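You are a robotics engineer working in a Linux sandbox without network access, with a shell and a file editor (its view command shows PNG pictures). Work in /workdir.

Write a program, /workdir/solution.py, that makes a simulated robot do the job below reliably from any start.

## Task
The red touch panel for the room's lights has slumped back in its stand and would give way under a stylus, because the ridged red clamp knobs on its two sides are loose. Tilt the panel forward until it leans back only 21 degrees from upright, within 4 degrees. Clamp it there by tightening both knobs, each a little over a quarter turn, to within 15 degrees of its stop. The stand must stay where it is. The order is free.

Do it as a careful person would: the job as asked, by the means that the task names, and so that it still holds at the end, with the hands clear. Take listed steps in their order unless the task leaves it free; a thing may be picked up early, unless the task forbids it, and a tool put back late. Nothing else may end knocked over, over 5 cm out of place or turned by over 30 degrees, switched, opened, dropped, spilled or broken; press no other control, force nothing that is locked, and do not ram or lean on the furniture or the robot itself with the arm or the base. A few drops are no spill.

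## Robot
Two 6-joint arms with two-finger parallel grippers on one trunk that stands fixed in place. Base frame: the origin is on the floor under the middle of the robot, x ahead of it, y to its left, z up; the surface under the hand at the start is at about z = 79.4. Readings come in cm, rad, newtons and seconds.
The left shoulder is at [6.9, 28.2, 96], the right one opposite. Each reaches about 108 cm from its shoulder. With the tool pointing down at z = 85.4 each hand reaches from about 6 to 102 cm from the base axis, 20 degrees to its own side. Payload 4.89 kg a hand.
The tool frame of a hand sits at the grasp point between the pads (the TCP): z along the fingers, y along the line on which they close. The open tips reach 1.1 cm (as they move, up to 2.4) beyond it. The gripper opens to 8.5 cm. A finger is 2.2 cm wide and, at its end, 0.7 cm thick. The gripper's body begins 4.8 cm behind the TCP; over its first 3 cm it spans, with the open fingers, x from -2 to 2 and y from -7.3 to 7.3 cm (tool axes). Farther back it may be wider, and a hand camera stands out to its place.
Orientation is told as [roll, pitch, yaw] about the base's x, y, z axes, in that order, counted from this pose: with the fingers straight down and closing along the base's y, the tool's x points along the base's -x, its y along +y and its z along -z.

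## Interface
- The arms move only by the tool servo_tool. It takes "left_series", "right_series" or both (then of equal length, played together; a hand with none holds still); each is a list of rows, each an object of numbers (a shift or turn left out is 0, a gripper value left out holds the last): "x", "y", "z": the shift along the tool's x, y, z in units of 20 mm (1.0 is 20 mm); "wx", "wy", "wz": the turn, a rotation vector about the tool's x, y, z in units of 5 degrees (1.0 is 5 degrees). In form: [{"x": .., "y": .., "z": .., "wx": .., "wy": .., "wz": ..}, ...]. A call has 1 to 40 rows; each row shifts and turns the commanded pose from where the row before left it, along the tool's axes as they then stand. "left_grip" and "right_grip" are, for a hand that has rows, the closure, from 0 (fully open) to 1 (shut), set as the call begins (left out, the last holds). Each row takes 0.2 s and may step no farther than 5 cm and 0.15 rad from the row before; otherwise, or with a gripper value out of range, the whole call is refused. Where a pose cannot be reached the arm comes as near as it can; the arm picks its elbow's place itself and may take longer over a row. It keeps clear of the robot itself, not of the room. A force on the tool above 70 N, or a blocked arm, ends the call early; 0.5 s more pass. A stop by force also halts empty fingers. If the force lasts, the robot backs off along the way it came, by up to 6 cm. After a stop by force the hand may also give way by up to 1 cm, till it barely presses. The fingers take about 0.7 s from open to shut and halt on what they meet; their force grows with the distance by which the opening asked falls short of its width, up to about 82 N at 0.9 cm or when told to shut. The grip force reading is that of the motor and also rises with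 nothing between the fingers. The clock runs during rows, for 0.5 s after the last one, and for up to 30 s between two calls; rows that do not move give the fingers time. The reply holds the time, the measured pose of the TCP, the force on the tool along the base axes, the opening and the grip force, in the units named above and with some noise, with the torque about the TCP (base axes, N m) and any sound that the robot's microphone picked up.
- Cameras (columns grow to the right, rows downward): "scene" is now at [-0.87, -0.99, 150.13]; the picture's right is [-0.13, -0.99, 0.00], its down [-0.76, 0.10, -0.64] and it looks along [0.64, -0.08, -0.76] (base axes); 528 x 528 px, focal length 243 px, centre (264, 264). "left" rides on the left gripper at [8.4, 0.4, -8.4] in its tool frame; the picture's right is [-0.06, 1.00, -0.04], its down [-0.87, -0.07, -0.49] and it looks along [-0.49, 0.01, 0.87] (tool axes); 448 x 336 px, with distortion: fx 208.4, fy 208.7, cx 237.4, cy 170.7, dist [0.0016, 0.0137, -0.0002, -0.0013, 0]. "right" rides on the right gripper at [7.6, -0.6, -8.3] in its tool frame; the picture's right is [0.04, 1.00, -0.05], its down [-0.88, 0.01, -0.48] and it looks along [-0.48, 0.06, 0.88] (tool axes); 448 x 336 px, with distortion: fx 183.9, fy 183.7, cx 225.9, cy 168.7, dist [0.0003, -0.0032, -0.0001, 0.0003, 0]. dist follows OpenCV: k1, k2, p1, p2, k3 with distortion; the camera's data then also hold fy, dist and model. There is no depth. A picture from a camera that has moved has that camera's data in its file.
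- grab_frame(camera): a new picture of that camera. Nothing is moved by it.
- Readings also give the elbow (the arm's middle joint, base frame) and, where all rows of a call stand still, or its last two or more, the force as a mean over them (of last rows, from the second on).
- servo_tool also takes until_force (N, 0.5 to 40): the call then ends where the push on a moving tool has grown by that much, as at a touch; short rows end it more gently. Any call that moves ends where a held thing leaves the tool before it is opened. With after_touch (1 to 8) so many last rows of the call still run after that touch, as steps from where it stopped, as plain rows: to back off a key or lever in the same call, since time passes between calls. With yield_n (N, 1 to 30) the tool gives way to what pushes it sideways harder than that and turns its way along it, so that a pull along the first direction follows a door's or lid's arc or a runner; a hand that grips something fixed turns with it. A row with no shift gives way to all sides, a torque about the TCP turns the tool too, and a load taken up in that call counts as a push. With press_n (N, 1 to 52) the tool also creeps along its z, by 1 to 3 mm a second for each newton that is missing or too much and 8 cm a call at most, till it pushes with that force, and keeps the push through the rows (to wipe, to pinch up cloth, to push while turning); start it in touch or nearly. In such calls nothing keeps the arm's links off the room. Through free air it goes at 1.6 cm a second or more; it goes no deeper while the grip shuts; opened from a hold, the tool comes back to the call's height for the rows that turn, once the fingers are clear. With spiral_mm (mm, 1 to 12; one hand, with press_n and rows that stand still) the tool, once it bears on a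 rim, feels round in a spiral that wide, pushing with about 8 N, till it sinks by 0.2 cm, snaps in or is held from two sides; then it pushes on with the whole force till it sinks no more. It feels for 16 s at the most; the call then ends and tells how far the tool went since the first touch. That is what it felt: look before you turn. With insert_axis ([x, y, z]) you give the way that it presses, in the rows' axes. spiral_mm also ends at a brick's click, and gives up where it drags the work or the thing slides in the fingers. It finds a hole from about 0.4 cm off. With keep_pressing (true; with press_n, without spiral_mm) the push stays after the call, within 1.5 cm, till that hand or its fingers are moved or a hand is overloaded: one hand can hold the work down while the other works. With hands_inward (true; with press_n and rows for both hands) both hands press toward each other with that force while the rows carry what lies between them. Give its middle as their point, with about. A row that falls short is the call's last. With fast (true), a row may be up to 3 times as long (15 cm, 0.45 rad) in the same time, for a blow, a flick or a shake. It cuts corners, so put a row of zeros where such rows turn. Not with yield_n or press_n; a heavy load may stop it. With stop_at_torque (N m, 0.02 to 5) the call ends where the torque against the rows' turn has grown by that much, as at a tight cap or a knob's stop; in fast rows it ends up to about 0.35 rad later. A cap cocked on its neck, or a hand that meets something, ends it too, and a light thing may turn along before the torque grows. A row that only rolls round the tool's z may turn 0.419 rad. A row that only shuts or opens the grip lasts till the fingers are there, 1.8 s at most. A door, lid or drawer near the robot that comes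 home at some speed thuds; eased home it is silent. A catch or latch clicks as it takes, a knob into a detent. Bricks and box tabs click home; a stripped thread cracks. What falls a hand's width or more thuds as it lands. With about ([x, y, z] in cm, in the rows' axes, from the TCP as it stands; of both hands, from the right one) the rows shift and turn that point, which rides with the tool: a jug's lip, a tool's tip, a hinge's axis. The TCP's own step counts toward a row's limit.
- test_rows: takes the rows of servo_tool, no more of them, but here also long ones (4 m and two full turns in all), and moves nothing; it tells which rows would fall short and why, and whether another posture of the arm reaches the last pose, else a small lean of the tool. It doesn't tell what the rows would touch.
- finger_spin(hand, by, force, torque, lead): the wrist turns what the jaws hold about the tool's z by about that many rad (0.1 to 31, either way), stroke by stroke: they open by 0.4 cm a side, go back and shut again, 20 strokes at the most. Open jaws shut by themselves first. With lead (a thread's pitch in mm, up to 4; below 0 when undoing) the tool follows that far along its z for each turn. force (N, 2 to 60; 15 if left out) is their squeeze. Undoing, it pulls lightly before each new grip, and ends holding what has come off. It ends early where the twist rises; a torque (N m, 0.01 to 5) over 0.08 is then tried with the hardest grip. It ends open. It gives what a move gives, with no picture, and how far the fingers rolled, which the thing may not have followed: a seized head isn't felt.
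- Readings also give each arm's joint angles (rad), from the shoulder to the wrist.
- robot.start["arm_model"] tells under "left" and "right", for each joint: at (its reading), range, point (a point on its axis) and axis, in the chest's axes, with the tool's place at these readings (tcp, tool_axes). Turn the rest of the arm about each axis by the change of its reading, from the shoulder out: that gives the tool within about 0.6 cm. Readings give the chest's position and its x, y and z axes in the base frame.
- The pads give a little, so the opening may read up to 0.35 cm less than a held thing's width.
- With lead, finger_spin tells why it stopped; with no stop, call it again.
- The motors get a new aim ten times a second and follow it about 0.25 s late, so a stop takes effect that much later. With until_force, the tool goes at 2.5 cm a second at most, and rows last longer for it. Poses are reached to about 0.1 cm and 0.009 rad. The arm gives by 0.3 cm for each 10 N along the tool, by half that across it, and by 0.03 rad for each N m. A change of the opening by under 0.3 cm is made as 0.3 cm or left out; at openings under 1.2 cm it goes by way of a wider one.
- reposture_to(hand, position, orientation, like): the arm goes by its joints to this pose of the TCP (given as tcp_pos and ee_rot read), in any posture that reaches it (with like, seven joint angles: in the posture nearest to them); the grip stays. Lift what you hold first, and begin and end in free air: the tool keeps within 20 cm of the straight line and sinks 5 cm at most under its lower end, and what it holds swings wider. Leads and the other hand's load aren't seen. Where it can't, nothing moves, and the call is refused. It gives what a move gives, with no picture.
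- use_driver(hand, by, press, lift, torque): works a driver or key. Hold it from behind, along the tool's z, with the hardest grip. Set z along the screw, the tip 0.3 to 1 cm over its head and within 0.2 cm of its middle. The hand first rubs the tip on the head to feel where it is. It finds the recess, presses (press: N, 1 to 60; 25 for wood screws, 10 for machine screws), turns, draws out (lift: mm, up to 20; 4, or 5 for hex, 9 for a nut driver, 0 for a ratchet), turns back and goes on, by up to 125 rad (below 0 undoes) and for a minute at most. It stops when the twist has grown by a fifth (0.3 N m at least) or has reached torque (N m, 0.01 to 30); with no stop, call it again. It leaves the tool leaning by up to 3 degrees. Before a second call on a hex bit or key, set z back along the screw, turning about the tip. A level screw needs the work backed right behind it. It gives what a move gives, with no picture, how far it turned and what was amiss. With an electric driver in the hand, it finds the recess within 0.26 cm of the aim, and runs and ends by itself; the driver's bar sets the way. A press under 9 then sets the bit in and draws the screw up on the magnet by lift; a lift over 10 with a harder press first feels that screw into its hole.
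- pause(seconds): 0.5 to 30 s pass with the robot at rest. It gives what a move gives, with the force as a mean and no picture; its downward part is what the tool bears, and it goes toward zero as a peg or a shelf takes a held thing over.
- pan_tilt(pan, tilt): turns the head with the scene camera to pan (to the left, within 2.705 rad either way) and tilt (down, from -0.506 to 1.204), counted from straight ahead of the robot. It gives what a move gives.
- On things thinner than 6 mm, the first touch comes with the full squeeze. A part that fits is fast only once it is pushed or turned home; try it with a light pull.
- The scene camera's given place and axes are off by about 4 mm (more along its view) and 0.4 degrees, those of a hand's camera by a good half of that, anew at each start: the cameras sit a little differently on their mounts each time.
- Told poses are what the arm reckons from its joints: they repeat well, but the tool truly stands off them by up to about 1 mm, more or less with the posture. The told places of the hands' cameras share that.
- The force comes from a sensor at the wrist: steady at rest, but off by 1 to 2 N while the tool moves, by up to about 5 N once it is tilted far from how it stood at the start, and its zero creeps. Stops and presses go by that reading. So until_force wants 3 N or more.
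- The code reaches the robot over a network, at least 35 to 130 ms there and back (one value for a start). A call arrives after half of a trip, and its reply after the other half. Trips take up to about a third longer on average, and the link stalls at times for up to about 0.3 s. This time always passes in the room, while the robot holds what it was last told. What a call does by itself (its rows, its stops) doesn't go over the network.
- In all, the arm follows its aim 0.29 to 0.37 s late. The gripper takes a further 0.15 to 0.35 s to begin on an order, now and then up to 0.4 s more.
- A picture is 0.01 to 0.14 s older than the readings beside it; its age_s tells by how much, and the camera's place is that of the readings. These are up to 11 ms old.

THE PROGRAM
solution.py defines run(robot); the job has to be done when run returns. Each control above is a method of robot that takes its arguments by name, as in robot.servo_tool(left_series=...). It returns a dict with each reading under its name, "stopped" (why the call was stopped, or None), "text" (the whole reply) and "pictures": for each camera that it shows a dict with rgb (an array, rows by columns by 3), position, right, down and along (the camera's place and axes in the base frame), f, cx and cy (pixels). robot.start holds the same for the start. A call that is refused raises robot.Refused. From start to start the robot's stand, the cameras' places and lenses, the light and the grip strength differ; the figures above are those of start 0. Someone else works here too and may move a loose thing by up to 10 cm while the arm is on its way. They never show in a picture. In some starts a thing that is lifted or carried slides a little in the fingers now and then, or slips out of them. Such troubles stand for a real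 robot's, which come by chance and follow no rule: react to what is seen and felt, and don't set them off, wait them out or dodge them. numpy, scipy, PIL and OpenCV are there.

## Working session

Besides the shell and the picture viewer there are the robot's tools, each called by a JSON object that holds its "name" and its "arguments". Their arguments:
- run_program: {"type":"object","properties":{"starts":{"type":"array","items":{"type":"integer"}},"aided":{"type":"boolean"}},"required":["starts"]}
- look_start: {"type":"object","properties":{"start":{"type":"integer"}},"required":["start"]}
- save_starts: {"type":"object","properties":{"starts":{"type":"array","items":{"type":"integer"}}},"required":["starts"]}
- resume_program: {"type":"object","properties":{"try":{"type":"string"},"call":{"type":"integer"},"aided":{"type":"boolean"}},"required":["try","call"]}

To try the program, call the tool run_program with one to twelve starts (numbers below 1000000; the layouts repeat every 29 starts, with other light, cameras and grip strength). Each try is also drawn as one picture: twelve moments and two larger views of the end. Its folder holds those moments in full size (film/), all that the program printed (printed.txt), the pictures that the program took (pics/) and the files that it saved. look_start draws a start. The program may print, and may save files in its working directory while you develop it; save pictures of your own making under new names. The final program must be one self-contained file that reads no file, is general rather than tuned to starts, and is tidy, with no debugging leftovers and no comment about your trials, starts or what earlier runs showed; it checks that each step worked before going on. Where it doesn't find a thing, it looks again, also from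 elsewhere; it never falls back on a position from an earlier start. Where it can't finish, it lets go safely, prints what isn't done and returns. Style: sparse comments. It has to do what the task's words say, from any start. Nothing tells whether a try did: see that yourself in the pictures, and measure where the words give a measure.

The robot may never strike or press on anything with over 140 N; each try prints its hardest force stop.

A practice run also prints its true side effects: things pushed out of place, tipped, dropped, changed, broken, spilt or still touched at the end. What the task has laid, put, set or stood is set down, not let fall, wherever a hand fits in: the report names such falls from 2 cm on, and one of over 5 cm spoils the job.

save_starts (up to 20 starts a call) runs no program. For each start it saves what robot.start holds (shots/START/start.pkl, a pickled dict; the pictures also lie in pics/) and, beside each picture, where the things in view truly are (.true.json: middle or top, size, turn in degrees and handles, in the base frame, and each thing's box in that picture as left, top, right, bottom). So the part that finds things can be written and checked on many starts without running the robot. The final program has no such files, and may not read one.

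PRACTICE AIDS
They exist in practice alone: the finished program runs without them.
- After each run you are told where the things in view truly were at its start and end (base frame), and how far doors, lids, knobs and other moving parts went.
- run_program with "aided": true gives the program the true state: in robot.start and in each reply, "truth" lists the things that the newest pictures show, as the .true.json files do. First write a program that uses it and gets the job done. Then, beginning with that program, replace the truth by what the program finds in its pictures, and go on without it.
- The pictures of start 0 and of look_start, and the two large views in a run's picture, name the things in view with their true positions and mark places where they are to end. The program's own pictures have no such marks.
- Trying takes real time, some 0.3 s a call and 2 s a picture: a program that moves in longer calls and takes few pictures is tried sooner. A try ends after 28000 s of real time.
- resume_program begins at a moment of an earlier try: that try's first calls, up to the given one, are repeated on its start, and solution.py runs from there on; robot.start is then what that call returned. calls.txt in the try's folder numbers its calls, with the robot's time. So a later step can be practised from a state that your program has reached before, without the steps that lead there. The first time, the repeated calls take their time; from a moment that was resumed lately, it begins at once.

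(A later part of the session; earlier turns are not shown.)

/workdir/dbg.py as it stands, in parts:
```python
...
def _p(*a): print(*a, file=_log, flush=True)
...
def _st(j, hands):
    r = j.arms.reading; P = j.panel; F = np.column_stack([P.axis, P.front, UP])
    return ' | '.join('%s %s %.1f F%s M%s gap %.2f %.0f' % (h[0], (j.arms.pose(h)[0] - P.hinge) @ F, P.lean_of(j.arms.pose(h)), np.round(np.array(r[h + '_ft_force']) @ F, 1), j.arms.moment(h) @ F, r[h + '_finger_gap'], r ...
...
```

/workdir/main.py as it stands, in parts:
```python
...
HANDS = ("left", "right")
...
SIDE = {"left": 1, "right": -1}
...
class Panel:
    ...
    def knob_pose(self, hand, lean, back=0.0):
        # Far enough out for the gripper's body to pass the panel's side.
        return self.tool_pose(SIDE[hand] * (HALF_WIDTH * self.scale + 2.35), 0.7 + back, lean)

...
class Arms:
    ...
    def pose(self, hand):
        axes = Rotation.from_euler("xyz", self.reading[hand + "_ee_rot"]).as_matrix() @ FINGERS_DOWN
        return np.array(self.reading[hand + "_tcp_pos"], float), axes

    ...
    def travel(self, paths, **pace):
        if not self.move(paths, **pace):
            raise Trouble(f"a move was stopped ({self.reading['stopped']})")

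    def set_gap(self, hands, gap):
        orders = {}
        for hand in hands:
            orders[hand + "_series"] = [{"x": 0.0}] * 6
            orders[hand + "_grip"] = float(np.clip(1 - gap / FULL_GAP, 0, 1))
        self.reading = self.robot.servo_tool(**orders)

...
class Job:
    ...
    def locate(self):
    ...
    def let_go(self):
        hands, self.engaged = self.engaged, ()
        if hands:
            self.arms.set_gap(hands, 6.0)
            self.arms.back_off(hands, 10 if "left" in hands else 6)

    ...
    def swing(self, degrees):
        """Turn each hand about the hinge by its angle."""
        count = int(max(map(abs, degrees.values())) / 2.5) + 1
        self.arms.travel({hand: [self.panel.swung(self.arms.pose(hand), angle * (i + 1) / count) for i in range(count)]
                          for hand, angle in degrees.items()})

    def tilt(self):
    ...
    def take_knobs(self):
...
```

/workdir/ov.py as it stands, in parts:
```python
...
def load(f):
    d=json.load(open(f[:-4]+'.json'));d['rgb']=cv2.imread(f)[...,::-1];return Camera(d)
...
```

```bash
cd /workdir; tail -n 50 runs/006*/log.txt | sed 's/  */ /g'
```

```text
==> runs/006_start1/log.txt <==
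fit 6 [79.13 11.91 80.2 37.61 44.59 0.92 0.25 0.2 0.19 0. -0.29 0.08 0.47] 0.35
fit 1 [79.14 11.89 80.18 37.17 44.1 0.92 0.25 0.2 0.19 0. -0.29 0.08 0.47] 0.16
squeeze True 2.16 r [-4.63 -4.36 4.57] 44.2 F[-0.6 -0.1 1.7] M[-0.08 -0.11 -0.03] gap 2.16 20
swing 0+23 r [-4.58 -2.29 5.89] 21.3 F[-0. -1.2 0.7] M[0.08 0.13 0.06] gap 2.16 20
fit 1 [79.23 11.86 80.17 37.15 21.18 0.92 0.25 0.2 0.19 0. -0.29 0.08 0.47] 0.10
fit 1 [79.2 11.86 80.18 37. 21.14 0.92 0.25 0.2 0.19 0. -0.29 0.08 0.47] 0.21
fit 1 [79.18 11.86 80.2 37.06 21.12 0.92 0.25 0.2 0.19 0. -0.29 0.08 0.47] 0.09
squeeze True 3.18 l [10.7 0.26 0.66] -20.2 F[-0.4 0.7 1.6] M[-0.02 -0.03 -0.01] gap 3.19 20 | r [-10.72 0.12 0.62] -9.9 F[0.5 0.8 0.4] M[-0.1 0.09 -0.01] gap 3.19 19
swing 0+10 l [10.68 0.35 0.64] -29.9 F[0.7 1.6 1.4] M[-0.07 -0.04 -0.02] gap 3.19 20 | r [-10.71 0.05 0.62] 0.2 F[-1.8 -1.2 -0.2] M[-0.01 -0. -0.09] gap 3.19 20
swing 10+10 l [10.69 0.43 0.55] -40.0 F[-0.4 2.6 2.1] M[-0. -0.07 0. ] gap 3.19 20 | r [-10.7 -0.07 0.61] 10.0 F[ 0.5 0.6 -0.2] M[-0.03 0.03 0.01] gap 3.19 20
swing 20+10 l [10.68 0.47 0.47] -50.1 F[-1.2 2.2 3.1] M[ 0.17 -0.02 0.05] gap 3.19 20 | r [-10.7 -0.17 0.63] 20.2 F[-0.3 0.1 0.3] M[-0.05 0.01 -0.04] gap 3.17 20
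squeeze True 3.18 l [10.67 0.25 0.56] -19.9 F[-0. 1.1 0.7] M[-0.11 0.01 -0.04] gap 3.17 20 | r [-10.66 0.13 0.67] -10.3 F[ 0.4 0.3 -0.3] M[-0.06 0.03 0.02] gap 3.17 20
swing 30+10 l [10.64 0.39 0.53] -29.9 F[0.1 1.3 0.9] M[-0.06 -0.04 -0.07] gap 3.17 20 | r [-10.67 0.09 0.69] -0.2 F[ 0.2 0.2 -0.1] M[-0.09 0.15 -0.06] gap 3.17 20
swing 40+10 l [10.67 0.45 0.46] -40.0 F[0.9 2.7 1.8] M[-0.02 -0.02 -0.01] gap 3.17 20 | r [-10.63 -0.03 0.69] 9.7 F[-0.7 0.4 0.6] M[-0.14 0.09 -0.05] gap 3.17 20
swing 50+10 l [10.65 0.51 0.4 ] -49.8 F[-1.7 2.1 2.7] M[0.14 0.04 0.02] gap 3.17 20 | r [-10.66 -0.16 0.66] 19.8 F[0.2 0.6 0.9] M[-0.13 0.07 -0.02] gap 3.17 20
squeeze True 3.18 l [10.74 0.29 0.66] -20.4 F[-0.1 1.4 0.8] M[-0.13 0.03 0. ] gap 3.19 20 | r [-10.66 0.07 0.7 ] -9.9 F[0.8 0.3 0.2] M[-0.07 0.11 -0.01] gap 3.19 20
swing 60+10 l [10.72 0.37 0.61] -30.2 F[0.3 0.8 1.8] M[ 0.11 0.02 -0.02] gap 3.19 20 | r [-10.65 0.01 0.66] -0.1 F[ 0. 0.7 -0.2] M[-0.18 0.15 0.02] gap 3.19 20
swing 70+10 l [10.71 0.54 0.53] -40.1 F[0.1 2.5 1.9] M[ 0.03 -0.09 0.04] gap 3.19 20 | r [-10.64 -0.08 0.67] 9.8 F[-0.7 0.1 0.3] M[-0.11 0.08 -0.04] gap 3.19 20
swing 80+10 l [10.68 0.6 0.44] -49.9 F[-1. 2.3 3.2] M[ 0.19 -0.09 -0.02] gap 3.19 20 | r [-10.67 -0.25 0.71] 19.8 F[ 0.7 -1.1 0.5] M[-0.09 0.05 -0.01] gap 3.19 20
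squeeze True 3.18 l [10.68 0.25 0.68] -20.3 F[0.1 0.7 0.7] M[-0. 0.01 -0.03] gap 3.19 20 | r [-10.66 0.15 0.63] -9.9 F[0.6 0.8 0.1] M[-0.14 0.08 0.03] gap 3.17 20
swing 90+3 l [10.67 0.3 0.64] -23.1 F[-0.4 0.7 0.8] M[ 0.05 -0.05 -0.02] gap 3.19 20 | r [-10.67 0.11 0.61] -7.2 F[-0.1 -0.1 0.4] M[-0.12 0.03 -0.05] gap 3.17 20
swing 93+3 l [10.65 0.37 0.65] -26.2 F[-0.4 1.5 1.4] M[-0.04 -0.02 0.01] gap 3.17 20 | r [-10.67 0.04 0.61] -4.2 F[ 0.2 0.9 -0.2] M[-0.24 0.11 0. ] gap 3.17 20
swing 96+3 l [10.66 0.39 0.63] -29.2 F[-0.6 0.7 2.1] M[ 0.05 -0.03 0.03] gap 3.17 20 | r [-10.67 0.03 0.6 ] -1.2 F[ 0.9 1.3 -0.4] M[-0.2 0.06 0.02] gap 3.17 20
swing 99+3 l [10.65 0.43 0.6 ] -31.9 F[-0.3 1.9 1.6] M[ 0.01 -0.12 0.04] gap 3.17 20 | r [-10.65 -0.01 0.6 ] 1.5 F[-1. 0.7 -0.4] M[-0.21 0.05 -0.04] gap 3.17 20
swing 102+3 l [10.64 0.44 0.57] -34.8 F[-1.1 1. 2.1] M[ 0.02 -0.05 0.03] gap 3.17 20 | r [-10.68 -0.03 0.59] 4.8 F[-0.8 0.7 0.1] M[-0.27 -0.01 0.03] gap 3.17 20
swing 105+3 l [10.64 0.44 0.51] -38.2 F[-0.4 1.9 1.8] M[0.09 0.01 0.02] gap 3.17 19 | r [-10.67 -0.09 0.6 ] 7.7 F[ 0.5 -0.1 0.1] M[-0.2 0.08 -0.03] gap 3.19 20
swing 108+3 l [10.68 0.51 0.49] -40.8 F[-0.7 2.7 2.5] M[ 0.06 -0.1 0. ] gap 3.17 20 | r [-10.65 -0.13 0.6 ] 10.9 F[ 0.1 -0.5 0.3] M[-0.13 0.03 0. ] gap 3.19 21
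swing 111+3 l [10.65 0.53 0.45] -44.1 F[-0.7 1. 2.6] M[ 0.24 -0.08 0.02] gap 3.17 19 | r [-10.66 -0.18 0.58] 13.8 F[ 0.2 -0.1 0.3] M[-0.1 0.13 0.08] gap 3.19 20
swing 114+3 l [10.65 0.56 0.46] -46.9 F[-1.3 2.2 2.4] M[ 0.27 -0.16 0.08] gap 3.19 20 | r [-10.66 -0.21 0.63] 16.7 F[-0.6 -0.2 0.2] M[-0.2 0.04 -0.01] gap 3.19 21
swing 117+3 l [10.64 0.59 0.42] -50.1 F[-2.3 2.2 3.5] M[ 0.19 -0.05 0.03] gap 3.19 20 | r [-10.67 -0.26 0.6 ] 19.9 F[ 2.4 -0.2 0.8] M[-0.21 0.05 -0.07] gap 3.19 21
squeeze True 3.18 l [10.8 0.21 0.61] -19.9 F[0.2 0.7 0.6] M[-0.17 0.02 -0.04] gap 3.19 20 | r [-10.69 0.18 0.74] -9.9 F[-0.2 0.5 0.1] M[-0.21 0.11 -0.01] gap 3.19 20
swing 120+3 l [10.79 0.28 0.64] -22.9 F[0. 0.5 1.2] M[ 0.05 -0.01 -0.05] gap 3.19 20 | r [-10.7 0.14 0.71] -7.0 F[-0.1 0.7 -0.4] M[-0.22 0.09 0.01] gap 3.19 20
swing 123+3 l [10.8 0.34 0.6 ] -25.8 F[0.7 1.4 1.4] M[ 0.01 -0.08 -0.05] gap 3.19 20 | r [-10.66 0.07 0.7 ] -4.1 F[-1.5 -1. -0.2] M[-0.18 0.05 -0.02] gap 3.19 20
swing 126+3 l [10.77 0.32 0.6 ] -28.8 F[0.4 1.4 1.5] M[ 0.06 -0.05 -0.05] gap 3.19 20 | r [-10.67 0.05 0.69] -1.1 F[-0.4 0.4 0.1] M[-0.15 0.08 0.01] gap 3.19 20
swing 129+3 l [10.78 0.37 0.58] -31.6 F[-0.5 1.6 1.8] M[ 0.12 -0.05 0.03] gap 3.19 20 | r [-10.66 -0.03 0.71] 2.0 F[ 0.3 -0.1 0.3] M[-0.14 0.08 0.01] gap 3.19 20
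swing 132+3 l [10.78 0.38 0.54] -34.9 F[-1.1 1.2 1.7] M[ 0.06 -0.11 0.02] gap 3.19 20 | r [-10.65 -0.07 0.71] 5.0 F[-0.1 0.7 0. ] M[-0.06 0.02 -0.03] gap 3.17 20
swing 135+3 l [10.78 0.45 0.52] -37.9 F[-0.7 1.7 1.9] M[ 0.07 -0.06 0. ] gap 3.19 20 | r [-10.65 -0.08 0.69] 7.8 F[0.2 0.6 0.5] M[-0.16 0.07 -0.01] gap 3.17 20
swing 138+3 l [10.79 0.53 0.51] -41.0 F[-0.4 2.3 2.6] M[ 0.01 -0.03 0. ] gap 3.17 20 | r [-10.68 -0.12 0.63] 10.8 F[-0.1 0.3 0.4] M[-0.18 0.05 0.02] gap 3.17 20
swing 141+3 l [10.77 0.52 0.47] -43.9 F[-0.8 1.6 2.6] M[ 0.22 -0.02 0.07] gap 3.17 19 | r [-10.68 -0.19 0.68] 13.9 F[ 0.3 -0.2 0.5] M[-0.15 0.03 -0.03] gap 3.19 20
swing 144+3 l [10.77 0.52 0.44] -46.7 F[-1.1 1.6 2.7] M[ 0.29 -0.13 0.04] gap 3.17 20 | r [-10.67 -0.16 0.65] 17.1 F[ 0. -0.1 0.9] M[-0.08 0.03 0. ] gap 3.19 20
swing 147+3 l [10.76 0.54 0.43] -46.8 F[-1.8 2.5 2.6] M[ 0.28 -0.07 0.02] gap 3.17 20 | r [-10.67 -0.25 0.59] 20.0 F[ 0.3 -0.3 0.9] M[-0.19 0.1 -0.03] gap 3.19 20
swing 150+3 l [10.77 0.55 0.43] -46.9 F[-1.2 2.1 2.5] M[ 0.15 -0.11 0.02] gap 3.17 20 | r [-10.67 -0.25 0.63] 22.9 F[-0.9 0.8 1.6] M[-0.2 -0.03 -0.01] gap 3.19 20
swing 153+2 l [10.77 0.54 0.43] -46.9 F[-1.4 2.1 2.7] M[ 0.14 -0.12 0.08] gap 3.17 20 | r [-10.67 -0.31 0.6 ] 25.1 F[ 0.2 -0.6 0.8] M[-0.16 -0.01 -0.11] gap 3.19 21

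==> runs/006_start13/log.txt <==
fit 6 [75.19 -3.6 89.38 25.91 44.18 1.01 -0. -0.12 -0.14 -0.3 -0.4 0.23 0.41] 0.23
fit 1 [75.17 -3.56 89.39 25.72 44.17 1.01 -0. -0.12 -0.14 -0.3 -0.4 0.23 0.41] 0.09
squeeze True 2.37 r [-5.02 -4.77 4.87] 44.5 F[ 0.2 -0.2 1.2] M[-0.01 0.02 0.23] gap 2.42 26
swing 0+23 r [-5.05 -2.44 6.4 ] 21.0 F[ 0.4 -0.6 -0.6] M[-0.05 -0.11 -0.09] gap 2.42 25
fit 1 [75.16 -3.63 89.37 25.85 21.07 1.01 -0. -0.12 -0.14 -0.3 -0.4 0.23 0.41] 0.11
fit 1 [75.18 -3.64 89.37 25.85 21.12 1.01 -0. -0.12 -0.14 -0.3 -0.4 0.23 0.41] 0.10
fit 1 [75.19 -3.65 89.38 25.84 21.12 1.01 -0. -0.12 -0.14 -0.3 -0.4 0.23 0.41] 0.10
squeeze True 3.48 l [11.54 0.21 0.65] -20.0 F[ 0.6 0.1 -0.2] M[-0. 0.04 -0.01] gap 3.57 26 | r [-11.49 0.17 0.67] -10.2 F[-1.3 0.2 0. ] M[-0.01 -0.28 0.01] gap 3.53 25
swing 0+10 l [11.49 0.29 0.62] -29.9 F[ 1.1 -0.4 -0.6] M[ 0. -0.04 0.07] gap 3.57 25 | r [-11.54 0. 0.68] -0.1 F[-1.4 0.9 1. ] M[-0.06 0.17 -0.01] gap 3.53 26
swing 10+10 l [11.51 0.44 0.54] -40.0 F[ 0.3 -1. -1.6] M[-0. -0.1 -0.07] gap 3.57 25 | r [-11.52 -0.1 0.68] 9.6 F[-0.3 0.4 0.3] M[-0.03 -0.08 0. ] gap 3.53 25
swing 20+10 l [11.5 0.53 0.46] -49.8 F[ 3.8 -0.3 -1.9] M[-0.07 0.07 -0.11] gap 3.57 25 | r [-11.49 -0.19 0.65] 19.7 F[-2.4 0.1 1. ] M[-0.05 0.07 -0.06] gap 3.53 25
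squeeze True 3.48 l [11.55 0.22 0.69] -20.3 F[-0. 0.1 -0.7] M[-0.04 0.01 -0.02] gap 3.53 26 | r [-11.45 0.18 0.68] -9.9 F[-0.4 -0.6 -0.1] M[ 0.05 -0.08 0.05] gap 3.53 26
swing 30+10 l [11.52 0.37 0.64] -30.2 F[ 0.2 -0.5 -1. ] M[0. 0.14 0.01] gap 3.53 26 | r [-11.51 -0. 0.68] -0.1 F[-0.5 0.4 2.4] M[ 0.03 0.29 -0.11] gap 3.53 25
swing 40+10 l [11.53 0.47 0.57] -40.2 F[ 0.6 -1.8 -1.7] M[-0.03 -0.01 -0.07] gap 3.53 25 | r [-11.5 -0.06 0.68] 9.8 F[-0.3 0.8 0.3] M[-0.08 0.06 0.25] gap 3.53 25
swing 50+10 l [11.51 0.54 0.48] -49.9 F[ 1.3 -2.6 -1.8] M[-0.07 -0.09 0.06] gap 3.53 26 | r [-11.51 -0.21 0.64] 19.7 F[-0.4 2.4 0.8] M[-0.09 0.07 0.24] gap 3.53 25
squeeze True 3.48 l [11.45 0.22 0.6 ] -19.9 F[ 0.2 0.1 -1.2] M[-0.14 -0.13 0.03] gap 3.53 26 | r [-11.49 0.12 0.73] -9.7 F[-0.6 0.5 0.8] M[-0.07 -0.08 0.02] gap 3.57 25
swing 60+10 l [11.45 0.33 0.57] -29.9 F[ 0.3 -1.5 -1.5] M[ 0.14 -0.08 -0.08] gap 3.53 26 | r [-11.5 -0.02 0.74] 0.0 F[-0.6 1.7 0.4] M[-0.17 -0.05 0.25] gap 3.57 25
swing 70+10 l [11.5 0.42 0.5 ] -39.7 F[ 0.4 -1.9 -1.2] M[ 0.2 -0.13 -0.07] gap 3.53 25 | r [-11.45 -0.14 0.74] 9.8 F[-1.3 0.6 0.1] M[-0.13 -0.07 0.13] gap 3.57 26
swing 80+10 l [11.48 0.49 0.45] -49.6 F[ 0.8 -0.5 -2.2] M[ 0.14 -0.01 -0.18] gap 3.53 25 | r [-11.48 -0.33 0.69] 20.1 F[-0.6 -0.3 3.6] M[-0.07 0.24 -0.03] gap 3.57 26
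squeeze True 3.48 l [11.52 0.22 0.71] -20.3 F[ 0.2 0.1 -0.3] M[0.05 0.23 0. ] gap 3.57 25 | r [-11.49 0.15 0.67] -9.9 F[-1. -0.5 1.1] M[ 0.24 0.09 -0.07] gap 3.57 26
swing 90+3 l [11.5 0.27 0.7 ] -22.6 F[ 0.3 -1.2 -0.5] M[ 0.06 0.01 -0.03] gap 3.57 25 | r [-11.5 0.13 0.68] -7.2 F[-1.9 1.9 1.5] M[-0.23 -0.16 0.26] gap 3.57 26
swing 93+3 l [11.48 0.31 0.67] -25.8 F[ 0.6 -0.8 -1.4] M[ 0.2 -0.07 -0.03] gap 3.57 26 | r [-11.51 0.1 0.69] -4.4 F[-1. 1. 0.6] M[-0.22 -0.2 0.26] gap 3.57 26
swing 96+3 l [11.47 0.35 0.65] -28.8 F[ 0.6 -1.2 -0.9] M[-0.03 0.05 -0.09] gap 3.57 26 | r [-11.51 0.1 0.69] -4.2 F[-1.3 0.8 0.6] M[-0.01 -0.2 0.22] gap 3.57 25
swing 99+3 l [11.47 0.36 0.63] -32.0 F[ 1.4 -1.2 -1.5] M[-0.1 0.12 -0.13] gap 3.57 26 | r [-11.51 0.1 0.69] -4.1 F[-1.3 0.5 0.4] M[-0.06 -0.26 0.11] gap 3.57 26
swing 102+3 l [11.5 0.45 0.64] -34.1 F[-1.7 -0.1 -0.3] M[ 0.64 -0.06 -0.01] gap 3.57 26 | r [-11.53 0.12 0.76] -4.4 F[0.5 1.3 1.6] M[-0.22 0.07 0.14] gap 3.57 25
swing 105+3 l [11.49 0.44 0.59] -37.2 F[ 0.9 -1.8 -0.6] M[ 0.54 -0.02 0.03] gap 3.57 25 | r [-11.52 0.13 0.79] -4.4 F[0.2 2.1 2.7] M[-0.31 -0.08 0.09] gap 3.57 26
swing 108+1 l [11.49 0.41 0.59] -37.1 F[-0.3 -1.4 -1.6] M[-0.04 0.03 0.18] gap 3.57 26 | r [-11.53 0.14 0.79] -4.8 F[-0.5 0.2 3. ] M[0.17 0.03 0. ] gap 3.57 26
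fit 1 [75.03 -3.75 89.38 25.72 21.02 1.01 -0. -0.12 -0.14 -0.3 -0.4 0.23 0.41] 0.10

==> runs/006_start7/log.txt <==
fit 6 [56.94 -2.08 79.3 31.96 44.49 0.91 -0.01 0.16 -0.26 -0.15 -0.24 -0.04 0.38] 0.25
fit 1 [56.94 -2.08 79.31 31.9 44.69 0.91 -0.01 0.16 -0.26 -0.15 -0.24 -0.04 0.38] 0.12
squeeze True 2.13 r [-4.51 -4.36 4.39] 45.1 F[ 1.3 0.7 -1.8] M[ 0.32 0.02 -0.05] gap 2.11 41
swing 0+24 r [-4.52 -2.21 5.78] 21.2 F[ 0.1 -0.6 -1.6] M[ 0.12 -0.18 -0.06] gap 2.11 40
fit 1 [56.97 -2.12 79.31 31.54 20.76 0.91 -0.01 0.16 -0.26 -0.15 -0.24 -0.04 0.38] 0.16
fit 1 [56.92 -2.1 79.35 31.66 20.87 0.91 -0.01 0.16 -0.26 -0.15 -0.24 -0.04 0.38] 0.12
fit 1 [56.91 -2.1 79.33 31.61 20.52 0.91 -0.01 0.16 -0.26 -0.15 -0.24 -0.04 0.38] 0.12
squeeze True 3.12 l [10.53 0.26 0.58] -20.1 F[-0. 0.7 0.9] M[-0.06 -0.01 0. ] gap 3.17 44 | r [-10.57 0.1 0.67] -10.1 F[-0.3 0.5 1. ] M[-0.03 0.02 -0.03] gap 3.17 44
swing 0+10 l [10.54 0.29 0.55] -29.7 F[ 1.6 -0.1 0.2] M[ 0.06 -0.14 -0.07] gap 3.17 45 | r [-10.58 0.01 0.68] -0.3 F[-1.5 -0.4 -0.1] M[-0.01 -0.01 -0.01] gap 3.17 43
swing 10+10 l [10.54 0.4 0.49] -39.8 F[0.2 0.8 0.5] M[-0.02 -0.07 0.02] gap 3.17 45 | r [-10.57 -0.08 0.66] 10.0 F[ 0.1 0.3 -1. ] M[ 0. 0.15 -0.09] gap 3.17 44
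swing 20+10 l [10.58 0.5 0.38] -49.8 F[-0.1 0.4 0.7] M[ 0.08 -0.26 -0.01] gap 3.17 45 | r [-10.54 -0.19 0.64] 19.9 F[ 0.7 -0.1 -1.4] M[ 0.07 0.18 -0.07] gap 3.17 44
squeeze True 3.12 l [10.53 0.2 0.77] -20.1 F[0.7 0.3 0.4] M[-0.03 0.08 -0.07] gap 3.17 44 | r [-10.55 0.14 0.69] -10.0 F[-0.3 0.1 0.9] M[ 0.03 0.02 -0.01] gap 3.12 35
swing 30+10 l [10.5 0.32 0.7 ] -30.0 F[-0.4 0.6 1.2] M[-0.04 -0.27 -0.12] gap 3.17 44 | r [-10.56 -0. 0.69] 0.1 F[-0.1 -0.2 -0.2] M[-0. 0.04 0.09] gap 3.12 36
swing 40+10 l [10.51 0.5 0.65] -40.0 F[0.3 1.6 1.4] M[ 0.1 -0.19 -0.18] gap 3.17 44 | r [-10.54 -0.06 0.68] 9.7 F[ 0.3 -0.1 -0.9] M[-0.05 0.05 0.06] gap 3.12 36
swing 50+10 l [10.49 0.57 0.53] -50.2 F[0.6 0.7 0.8] M[ 0.15 -0.13 0.03] gap 3.17 44 | r [-10.55 -0.19 0.66] 19.8 F[-0.3 0.4 -1.3] M[-0.03 0.1 -0.05] gap 3.12 36
squeeze True 3.12 l [10.63 0.23 0.61] -20.2 F[0.9 0.5 0.5] M[-0.1 0.18 -0.03] gap 3.17 44 | r [-10.55 0.2 0.72] -9.9 F[-0.1 -0.1 1.3] M[-0.02 -0.03 -0.06] gap 3.17 39
swing 60+10 l [10.58 0.37 0.58] -29.8 F[-0.1 -0.5 0.3] M[0.08 0.04 0. ] gap 3.17 44 | r [-10.59 0.06 0.73] 0.1 F[-0.8 0.8 -0.3] M[-0.13 -0.11 0.01] gap 3.17 39
swing 70+10 l [10.58 0.44 0.5 ] -39.9 F[-0.1 -1.1 0.3] M[-0.01 -0.13 -0.03] gap 3.17 44 | r [-10.57 -0.11 0.72] 9.8 F[-1. 0.5 -0.7] M[-0.14 -0.08 0.21] gap 3.17 39
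swing 80+10 l [10.6 0.48 0.44] -49.7 F[ 0.7 -1.4 1. ] M[0.29 0.05 0.04] gap 3.17 44 | r [-10.55 -0.28 0.7 ] 20.0 F[ 0.9 0.5 -1.8] M[-0.12 -0.06 0.04] gap 3.17 39
squeeze True 3.12 l [10.53 0.26 0.67] -20.3 F[-0.4 1.5 1.7] M[-0.01 0.18 -0.05] gap 3.19 44 | r [-10.55 0.15 0.69] -9.7 F[0.1 0.1 0.8] M[ 0.08 -0.02 -0.14] gap 3.17 44
swing 90+3 l [10.53 0.33 0.65] -22.9 F[0.2 0.6 0.3] M[0.08 0.06 0.07] gap 3.19 44 | r [-10.55 0.11 0.69] -7.1 F[-0.9 0.3 1.5] M[-0.02 0.1 -0.04] gap 3.17 44
swing 93+3 l [10.53 0.35 0.64] -26.0 F[-0.8 -1.3 0.5] M[0.09 0.1 0.18] gap 3.19 44 | r [-10.58 0.09 0.69] -4.3 F[-0.9 1.7 1.9] M[-0.28 0.08 0.11] gap 3.17 44
swing 96+3 l [10.52 0.42 0.63] -28.9 F[-0.7 -0.5 0.3] M[ 0.23 -0.19 0.12] gap 3.19 44 | r [-10.56 -0.01 0.72] -1.0 F[ 0.2 0.7 -0.1] M[-0.22 0.11 0. ] gap 3.17 44
swing 99+3 l [10.55 0.4 0.62] -31.9 F[0.2 0.8 1.2] M[0.15 0.15 0.03] gap 3.19 44 | r [-10.53 -0.06 0.71] 1.3 F[ 0.6 -0.1 -0.1] M[-0.4 0.11 0.02] gap 3.17 44
swing 102+3 l [10.54 0.46 0.54] -34.6 F[0.5 0.6 0.9] M[ 0.37 -0.01 0.01] gap 3.17 44 | r [-10.54 -0.06 0.65] 4.6 F[-0.3 0.4 -0.7] M[-0.38 -0.05 0.03] gap 3.17 44
swing 105+3 l [10.53 0.46 0.52] -37.6 F[ 0.9 -0.2 0.1] M[ 0.39 -0.1 -0.01] gap 3.17 45 | r [-10.55 -0.07 0.67] 4.7 F[-0.3 -0.2 -0.5] M[-0.29 0.04 0.02] gap 3.17 44
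swing 108+1 l [10.52 0.45 0.53] -37.7 F[-0.6 -0.2 0.3] M[-0.16 -0.17 0.03] gap 3.17 45 | r [-10.55 -0.04 0.68] 4.5 F[-0.4 0.8 -0.8] M[ 0.25 -0.02 0.17] gap 3.17 44
fit 1 [56.89 -2. 79.34 31.28 20.94 0.91 -0.01 0.16 -0.26 -0.15 -0.24 -0.04 0.38] 0.14
```

```bash
cd /workdir; cat main.py dbg.py > solution.py; cat >> solution.py <<'E'
def run(robot):
    import pickle
    j = Job(robot); j.locate(); j.tilt(); starts = j.take_knobs()
    D = []
    def snap(k):
        row = {}
        for h in HANDS:
            r = robot.grab_frame(camera=h)
            T = {t['name']: t.get('now') for t in r['truth']}
            row[h] = (r['pictures'][h], j.arms.pose(h), T.get(h + ' clamp knob'))
        _p('   true', [row[h][2] for h in HANDS])
        D.append((k, row))
    for k in range(4):
        j.arms.set_gap(HANDS, 0); _p('shut', _st(j, HANDS)); snap(k)
        for a in ([10, 10, 10] if k < 3 else [6, 6, 6]):
            j.swing({h: -SIDE[h] * a for h in HANDS}); snap(k)
        if k < 3:
            j.arms.set_gap(HANDS, 5.2)
            j.arms.travel({h: [j.panel.knob_pose(h, starts[h])] for h in HANDS}, swing=4.0)
    j.let_go()
    pickle.dump((j.panel.state, D), open('knobs.pkl', 'wb'))
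E
```

```text
(no output)
```

{"name": "run_program", "arguments": {"starts": [1,14,8], "aided": true}}

```text
start 1: the program ran to its end; ended at 136 s after 105 calls; force stops 0; side effects: none; picture: runs/007_start1/film.png
truly, at the start (base frame, cm): touch panel middle [79.0, 12.0, 80.1], turned to 45.0 degrees (shut 21.0, open 50.0); left clamp knob middle [86.8, 17.9, 80.1], turned to 100.0 degrees (shut 0.0, open 120.0); right clamp knob middle [71.3, 5.9, 80.1], turned to 100.0 degrees (shut 0.0, open 120.0); sponge middle [76.0, -24.9, 74.6]; stylus middle [68.6, 33.3, 73.3], turned -80.0 degrees; lid middle [87.7, 45.3, 93.5], turned -85.0 degrees; computer mouse middle [75.9, 46.7, 74.8], turned -79.0 degrees; water bottle middle [87.7, 45.3, 83.4], turned -85.0 degrees
truly, at the end (base frame, cm): touch panel middle [79.1, 12.0, 80.0], turned to 21.0 degrees (shut 21.0, open 50.0); left clamp knob middle [87.0, 17.8, 80.1], turned to 21.7 degrees (shut 0.0, open 120.0); right clamp knob middle [71.3, 6.0, 80.1], turned to 18.9 degrees (shut 0.0, open 120.0); tin lid middle [93.0, 28.7, 80.5], turned -22.0 degrees; tea tin middle [93.0, 28.7, 76.9], turned -22.0 degrees; panel stand middle [79.1, 11.9, 77.1], turned -143.0 degrees; mute button middle [102.6, 13.0, 87.8], slid to -0.0 (shut 0.0, open 0.1); battery power button middle [102.7, 11.3, 87.8], slid to -0.0 (shut 0.0, open 0.1); water bottle middle [87.7, 45.3, 83.4], turned -85.0 degrees; stylus middle [68.6, 33.3, 73.3], turned -80.0 degrees; sticker middle [102.7, 11.3, 81.4], turned -85.0 degrees; test button middle [102.9, 9.5, 87.8], slid to -0.0 (shut 0.0, open 0.1); computer mouse middle [75.9, 46.7, 74.8], turned -79.0 degrees; sponge middle [76.0, -24.9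, 74.6]; backup battery middle [117.7, 12.1, 85.5], turned -85.0 degrees; panel cord middle [94.3, 62.2, 73.5]
truly, parts that move: touch panel turns from 21 (shut) to 50 (open) degrees: 45 at the start, 21 to 45.2 on the way, 21 at the end; left clamp knob turns from 0 (shut) to 120 (open) degrees: 100 at the start, 21.7 to 100.1 on the way, 21.7 at the end; right clamp knob turns from 0 (shut) to 120 (open) degrees: 100 at the start, 18.9 to 100 on the way, 18.9 at the end; battery power button slides from 0 (shut) to 1 (open) mm: -0 at the start, -0 to -0 on the way, -0 at the end; mute button slides from 0 (shut) to 1 (open) mm: -0 at the start, -0 to -0 on the way, -0 at the end; test button slides from 0 (shut) to 1 (open) mm: -0 at the start, -0 to -0 on the way, -0 at the end

start 14: the program ran to its end; ended at 130 s after 105 calls; force stops 0; side effects: none; picture: runs/007_start14/film.png
truly, at the start (base frame, cm): touch panel middle [74.4, 0.2, 78.4], turned to 45.0 degrees (shut 21.0, open 50.0); right clamp knob middle [66.2, -4.8, 78.4], turned to 100.0 degrees (shut 0.0, open 120.0); sponge middle [58.1, -32.8, 73.0]; lid middle [87.0, 31.5, 91.5], turned -92.0 degrees; stylus middle [67.4, 22.6, 71.7], turned -115.0 degrees; computer mouse middle [75.6, 34.3, 73.3], turned -86.0 degrees; water bottle middle [87.0, 31.5, 81.6], turned -92.0 degrees; panel stand middle [74.4, 0.1, 75.5], turned -150.0 degrees
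truly, at the end (base frame, cm): touch panel middle [74.4, 0.0, 78.3], turned to 21.0 degrees (shut 21.0, open 50.0); left clamp knob middle [82.8, 4.7, 78.4], turned to 0.0 degrees (shut 0.0, open 120.0); right clamp knob middle [66.2, -5.0, 78.4], turned to 0.0 degrees (shut 0.0, open 120.0); tin lid middle [90.1, 14.7, 78.8], turned -30.0 degrees; tea tin middle [90.1, 14.7, 75.2], turned -30.0 degrees; panel stand middle [74.4, -0.1, 75.5], turned -150.0 degrees; mute button middle [97.5, -1.8, 85.9], slid to -0.0 (shut 0.0, open 0.1); battery power button middle [97.4, -3.5, 85.9], slid to -0.0 (shut 0.0, open 0.1); water bottle middle [87.0, 31.5, 81.6], turned -92.0 degrees; stylus middle [67.4, 22.6, 71.7], turned -115.0 degrees; sticker middle [97.4, -3.5, 79.6], turned -92.0 degrees; test button middle [97.3, -5.3, 85.9], slid to -0.0 (shut 0.0, open 0.1); computer mouse middle [75.6, 34.3, 73.3], turned -86.0 degrees; sponge middle [58.1, -32.8, 73.0]; backup battery middle [112.1, -4.6, 83.6], turned -92.0 degrees; far video light middle [118.3, 24.4, 88.3], turned -110.0 degrees
truly, parts that move: touch panel turns from 21 (shut) to 50 (open) degrees: 45 at the start, 21 to 45.1 on the way, 21 at the end; right clamp knob turns from 0 (shut) to 120 (open) degrees: 100 at the start, -0 to 100 on the way, 0 at the end; left clamp knob turns from 0 (shut) to 120 (open) degrees: 100 at the start, -0 to 100.6 on the way, 0 at the end; mute button slides from 0 (shut) to 1 (open) mm: -0 at the start, -0 to -0 on the way, -0 at the end; battery power button slides from 0 (shut) to 1 (open) mm: -0 at the start, -0 to -0 on the way, -0 at the end; test button slides from 0 (shut) to 1 (open) mm: -0 at the start, -0 to -0 on the way, -0 at the end

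start 8: the program ran to its end; ended at 127 s after 105 calls; force stops 0; side effects: none; picture: runs/007_start8/film.png
truly, at the start (base frame, cm): touch panel middle [75.9, 3.1, 87.8], turned to 45.0 degrees (shut 21.0, open 50.0); left clamp knob middle [85.0, 8.9, 87.8], turned to 100.0 degrees (shut 0.0, open 120.0); right clamp knob middle [67.0, -2.8, 87.8], turned to 100.0 degrees (shut 0.0, open 120.0); lid middle [88.4, 38.6, 102.4], turned -90.0 degrees; stylus middle [65.4, 29.5, 80.4], turned -57.0 degrees; computer mouse middle [75.6, 41.2, 82.1], turned -84.0 degrees; water bottle middle [88.4, 38.6, 91.4], turned -90.0 degrees; sponge middle [62.5, -39.2, 81.8]; tin lid middle [92.6, 20.1, 89.0], turned -27.0 degrees; tea tin middle [92.6, 20.1, 84.7], turned -27.0 degrees; panel stand middle [75.9, 3.1, 84.5], turned -147.0 degrees
truly, at the end (base frame, cm): touch panel middle [75.9, 3.1, 87.7], turned to 21.1 degrees (shut 21.0, open 50.0); left clamp knob middle [85.0, 8.8, 87.8], turned to 0.0 degrees (shut 0.0, open 120.0); right clamp knob middle [66.9, -2.7, 87.8], turned to 0.0 degrees (shut 0.0, open 120.0); tin lid middle [92.6, 20.1, 89.0], turned -27.0 degrees; tea tin middle [92.6, 20.1, 84.7], turned -27.0 degrees; panel stand middle [75.9, 3.1, 84.5], turned -148.0 degrees; mute button middle [101.7, 2.1, 96.2], slid to -0.0 (shut 0.0, open 0.2); battery power button middle [101.7, 0.2, 96.2], slid to -0.0 (shut 0.0, open 0.2); sticker middle [101.6, 0.2, 89.2], turned -90.0 degrees; test button middle [101.7, -1.8, 96.2], slid to -0.0 (shut 0.0, open 0.2); water bottle middle [88.4, 38.6, 91.4], turned -90.0 degrees; stylus middle [65.4, 29.5, 80.4], turned -57.0 degrees; computer mouse middle [75.6, 41.2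, 82.1], turned -84.0 degrees; sponge middle [62.5, -39.2, 81.8]; backup battery middle [118.1, -0.3, 93.6], turned -90.0 degrees
truly, parts that move: touch panel turns from 21 (shut) to 50 (open) degrees: 45 at the start, 21.1 to 45 on the way, 21.1 at the end; left clamp knob turns from 0 (shut) to 120 (open) degrees: 100 at the start, -0 to 101.4 on the way, 0 at the end; right clamp knob turns from 0 (shut) to 120 (open) degrees: 100 at the start, -0 to 100 on the way, 0 at the end; battery power button slides from 0 (shut) to 2 (open) mm: -0 at the start, -0 to -0 on the way, -0 at the end; test button slides from 0 (shut) to 2 (open) mm: -0 at the start, -0 to -0 on the way, -0 at the end; mute button slides from 0 (shut) to 2 (open) mm: -0 at the start, -0 to -0 on the way, -0 at the end
```

```bash
cd /workdir; cat > lg.sh <<'E'
for d in "$@"; do echo "== $d"; grep -v '^fit 1' $d/log.txt | sed -E 's/  */ /g; s/\[ /[/g; s/(l|r) \[[^]]*\]/\1/g; s/M\[([^ ]*) [^]]*\] gap [0-9.]*/M \1/g' | tr '\n' '~' | sed 's/~ true/ true/g' | tr '~' '\n'; done
E
sh lg.sh runs/007*; python3 -c "
import pickle,cv2,numpy as np,glob
R=[]
for f in sorted(glob.glob('runs/007*/knobs.pkl')):
    st,D=pickle.load(open(f,'rb'))
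    R.append(np.hstack([cv2.resize(D[i][1][h][0]['rgb'][160:280,155:305],None,fx=3,fy=3,interpolation=cv2.INTER_CUBIC) for h in ('left','right') for i in (0,3)]))
cv2.imwrite('m1.png',(255*(np.vstack(R)[...,::-1]/255)**.7).astype('uint8'))
"
```

```text
== runs/007_start1
fit 6 [79.14 11.9 80.19 37.63 44.36 0.92 0.26 0.17 0.23 -0.06 -0.28 -0.02 0.5 ] 0.33
squeeze True 2.16 r 44.5 F[-0.4 -0.3 1.7] M -0.09 21
swing 0+24 r 20.7 F[0.5 -0.3 0.6] M 0.11 20
squeeze True 3.17 l -20.1 F[-0.2 0.9 1. ] M -0.07 21 | r -9.5 F[0.3 0.8 0.3] M -0.08 20
shut l -20.1 F[-0.4 0.9 1. ] M -0.06 20 | r -9.5 F[0.4 0.3 0.2] M -0.06 21 true [100.0, 99.8]
swing 0+10 l -29.8 F[-0.1 1.6 1.2] M -0.09 20 | r 0.3 F[0.4 0.9 -0.6] M -0.07 20 true [90.4, 90.8]
swing 0+10 l -39.9 F[-0.4 1.5 2.3] M 0.06 19 | r 10.4 F[0. 0. 0.8] M -0.07 20 true [80.4, 81.2]
swing 0+10 l -49.7 F[-0.5 1.6 2.8] M 0.11 20 | r 20.2 F[0.4 0.2 0.5] M -0.07 20 true [70.7, 71.7]
shut l -20.5 F[-0.5 1.1 0.8] M -0.1 21 | r -9.8 F[0.6 0.1 -0.4] M -0.01 21 true [71.1, 71.3]
swing 0+10 l -30.3 F[-1.1 1.1 1.4] M -0.04 21 | r -0.1 F[0.4 -0.3 0.1] M -0.04 21 true [61.8, 61.4]
swing 0+10 l -40.1 F[-0.8 1.1 1.8] M 0.07 21 | r 9.9 F[1.2 -0.2 0.2] M -0.04 20 true [52.7, 51.4]
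swing 0+10 l -50.2 F[-0.5 2.4 2.8] M 0.15 21 | r 20.0 F[0.7 0.4 0.2] M -0.04 20 true [43.4, 41.6]
shut l -20.3 F[0.2 0.2 1.3] M -0.01 21 | r -9.8 F[0.9 -0.3 -0.3] M -0.05 21 true [43.5, 41.6]
swing 0+10 l -30.0 F[-0.6 1.4 1.3] M 0.07 21 | r 0.0 F[0.1 -0.3 -0.4] M -0.13 21 true [34.3, 35.6]
swing 0+10 l -39.6 F[0.2 2.5 2. ] M 0.07 20 | r 9.9 F[-0.5 0.3 0. ] M -0.17 21 true [25.5, 31.0]
swing 0+10 l -49.9 F[-1.4 2.7 2.5] M 0.19 21 | r 19.8 F[0. -0.6 0.5] M -0.12 21 true [23.3, 26.3]
shut l -20.2 F[-0.5 2. 0.8] M -0.09 21 | r -9.7 F[0.1 0.3 -0.2] M -0.03 21 true [23.3, 26.3]
swing 0+6 l -25.9 F[-0.8 1.6 1.1] M -0.04 21 | r -3.9 F[0.7 0.3 -0.6] M -0.2 20 true [23.2, 26.2]
swing 0+6 l -32.1 F[-0.6 1.8 1.9] M -0.05 21 | r 2.1 F[-0. 0.6 -0.4] M -0.14 21 true [23.2, 23.2]
swing 0+6 l -38.0 F[-1.1 2. 1.8] M 0.07 21 | r 7.8 F[-0.5 0.4 -0.4] M -0.24 21 true [21.7, 18.9]
== runs/007_start14
fit 6 [74.48 0.08 78.46 30.49 44.57 0.89 0.23 0.04 -0.19 -0.24 0.12 -0.19 0.4 ] 0.27
squeeze True 2.10 r 43.8 F[-0.1 -0.9 -0.6] M 0.24 22
swing 0+23 r 20.7 F[0.6 -1.4 -1.2] M 0.2 22
squeeze True 3.09 l -19.8 F[-0.4 -0.3 0.4] M 0.09 22 | r -10.1 F[2. 2.4 0.6] M -0.06 22
shut l -19.8 F[0.3 -0.9 0.4] M 0.07 36 | r -10.1 F[1. 1.1 0.6] M -0.05 37 true [100.6, 99.5]
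swing 0+10 l -29.6 F[0.7 -0.8 0.2] M 0.09 37 | r 0.2 F[0.6 0.2 0.5] M -0. 37 true [90.8, 89.2]
swing 0+10 l -39.9 F[1.5 -0.3 -0.2] M -0.03 37 | r 9.9 F[0.8 -0.8 -0.1] M 0.08 37 true [80.6, 79.6]
swing 0+10 l -49.9 F[0.3 -0.2 0.1] M 0.1 37 | r 20.0 F[-0.3 -0.9 -0.2] M 0.12 37 true [70.6, 69.5]
shut l -19.8 F[0. 0.7 0. ] M -0.01 38 | r -9.9 F[-0.1 0.6 0.8] M -0.04 38 true [70.7, 69.6]
swing 0+10 l -29.8 F[0.9 -1.1 0.1] M 0.05 38 | r -0.1 F[-0.5 0.6 -0.1] M -0.08 38 true [60.8, 59.8]
swing 0+10 l -39.9 F[1.1 -1.1 0.6] M 0.17 38 | r 9.9 F[-0.8 0.1 -0.1] M -0.06 38 true [50.8, 49.7]
swing 0+10 l -49.7 F[0.9 -1. 1.2] M 0.24 38 | r 19.9 F[-0.4 0.2 -0.1] M -0.07 37 true [41.0, 39.8]
shut l -19.8 F[0.2 -0.6 0.5] M 0.13 37 | r -9.7 F[0.4 0.7 0.2] M -0.05 38 true [40.7, 39.7]
swing 0+10 l -29.8 F[0.6 0.6 0.5] M 0.14 38 | r -0.1 F[-0.2 -0.7 0.9] M 0.02 37 true [30.7, 30.1]
swing 0+10 l -39.6 F[0.9 -0.7 0.8] M 0.2 38 | r 9.9 F[-0.2 0.4 -0.6] M -0.05 38 true [20.9, 20.2]
swing 0+10 l -49.7 F[2.4 -1.1 0.9] M 0.33 38 | r 19.7 F[-1.6 -1.6 -0.5] M -0.07 37 true [11.0, 10.4]
shut l -20.0 F[0.2 0.8 0.1] M -0.05 37 | r -10.0 F[0.4 -0.5 1.5] M 0.08 38 true [10.9, 10.4]
swing 0+6 l -25.8 F[1.2 -2. 0.5] M 0.37 38 | r -4.3 F[-0.4 1.3 0.2] M -0.14 38 true [5.2, 4.8]
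swing 0+6 l -31.4 F[1.2 -1.9 0.8] M 0.72 38 | r 1.1 F[-0.8 1.2 -0.1] M -0.49 38 true [-0.0, -0.0]
swing 0+6 l -37.3 F[1.9 1. 0.2] M 0.46 38 | r 7.1 F[-0.9 0.5 -0.2] M -0.43 38 true [-0.0, -0.0]
== runs/007_start8
fit 6 [75.93 3.02 87.79 33.04 44.61 0.99 0.03 0.01 0.19 -0.17 -0.25 -0.14 0.54] 0.22
squeeze True 2.33 r 44.1 F[0. -1.8 -0.7] M 0.38 21
swing 0+23 r 21.1 F[-0.2 -0.8 -3.3] M 0.14 20
squeeze True 3.43 l -20.0 F[-0.5 0.3 -0.2] M -0.04 20 | r -10.1 F[-0.6 0.4 0.4] M -0.08 20
shut l -20.0 F[-0.7 0.4 -0.4] M -0.05 33 | r -10.1 F[-1.2 0.5 0.4] M -0.08 34 true [101.4, 97.9]
swing 0+10 l -29.8 F[-1.3 0.6 -0.2] M -0.08 34 | r -0.2 F[-0.9 0. 0.1] M 0. 34 true [91.5, 88.0]
swing 0+10 l -39.7 F[-2.4 -0.2 -0.5] M -0.14 34 | r 9.9 F[0.2 -0.2 -0.2] M 0.09 34 true [81.7, 78.0]
swing 0+10 l -49.9 F[-2.1 0.1 -0.5] M -0.09 34 | r 20.0 F[0. -1.3 -0.8] M 0.2 34 true [71.5, 68.1]
shut l -19.8 F[-1.2 0. -0.4] M -0.01 34 | r -9.8 F[-0.8 0.5 0.1] M -0.07 35 true [71.7, 68.3]
swing 0+10 l -29.7 F[-1.9 1.2 -0.4] M -0.12 34 | r 0.0 F[-0.2 0.1 0.1] M -0.02 36 true [61.8, 58.5]
swing 0+10 l -39.7 F[-1.6 1.2 -0.7] M -0.12 35 | r 10.0 F[0.8 -0. -0.5] M 0. 35 true [51.9, 48.6]
swing 0+10 l -49.6 F[-2.4 1.3 -0.8] M -0.14 34 | r 19.9 F[0. -0.4 -0.2] M 0.06 35 true [42.1, 38.7]
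shut l -20.4 F[-1.1 0.6 -0.1] M -0.08 34 | r -9.7 F[-1. -0.7 0.1] M 0.05 35 true [42.0, 38.7]
swing 0+10 l -30.0 F[0.9 0.9 -1. ] M -0.06 34 | r -0.2 F[-2. 0.7 0. ] M -0.08 35 true [32.4, 29.2]
swing 0+10 l -40.0 F[-1.6 1.5 -0.9] M 0.07 35 | r 9.9 F[-1.1 -0.4 0.4] M 0.06 35 true [22.4, 19.2]
swing 0+10 l -49.9 F[-1.5 1.6 -0.7] M 0.02 34 | r 19.7 F[-1.2 -1.2 -0.6] M 0.04 34 true [12.5, 9.3]
shut l -19.9 F[-0.9 1.2 0. ] M -0.18 35 | r -9.9 F[-0.2 0.7 0.2] M 0.03 34 true [12.4, 9.3]
swing 0+6 l -25.4 F[-0.3 1. -0.5] M -0.05 34 | r -4.4 F[-0.8 -0.5 -0.2] M -0.21 34 true [7.0, 3.8]
swing 0+6 l -31.3 F[-0.5 0.4 0.6] M 0.03 35 | r 1.2 F[-1.3 0.6 -0.1] M -0.55 34 true [0.8, -0.0]
swing 0+6 l -36.6 F[-0.7 1.4 -0.1] M 0.37 34 | r 7.3 F[-1.5 0.4 -0.3] M -0.47 35 true [-0.0, -0.0]
```

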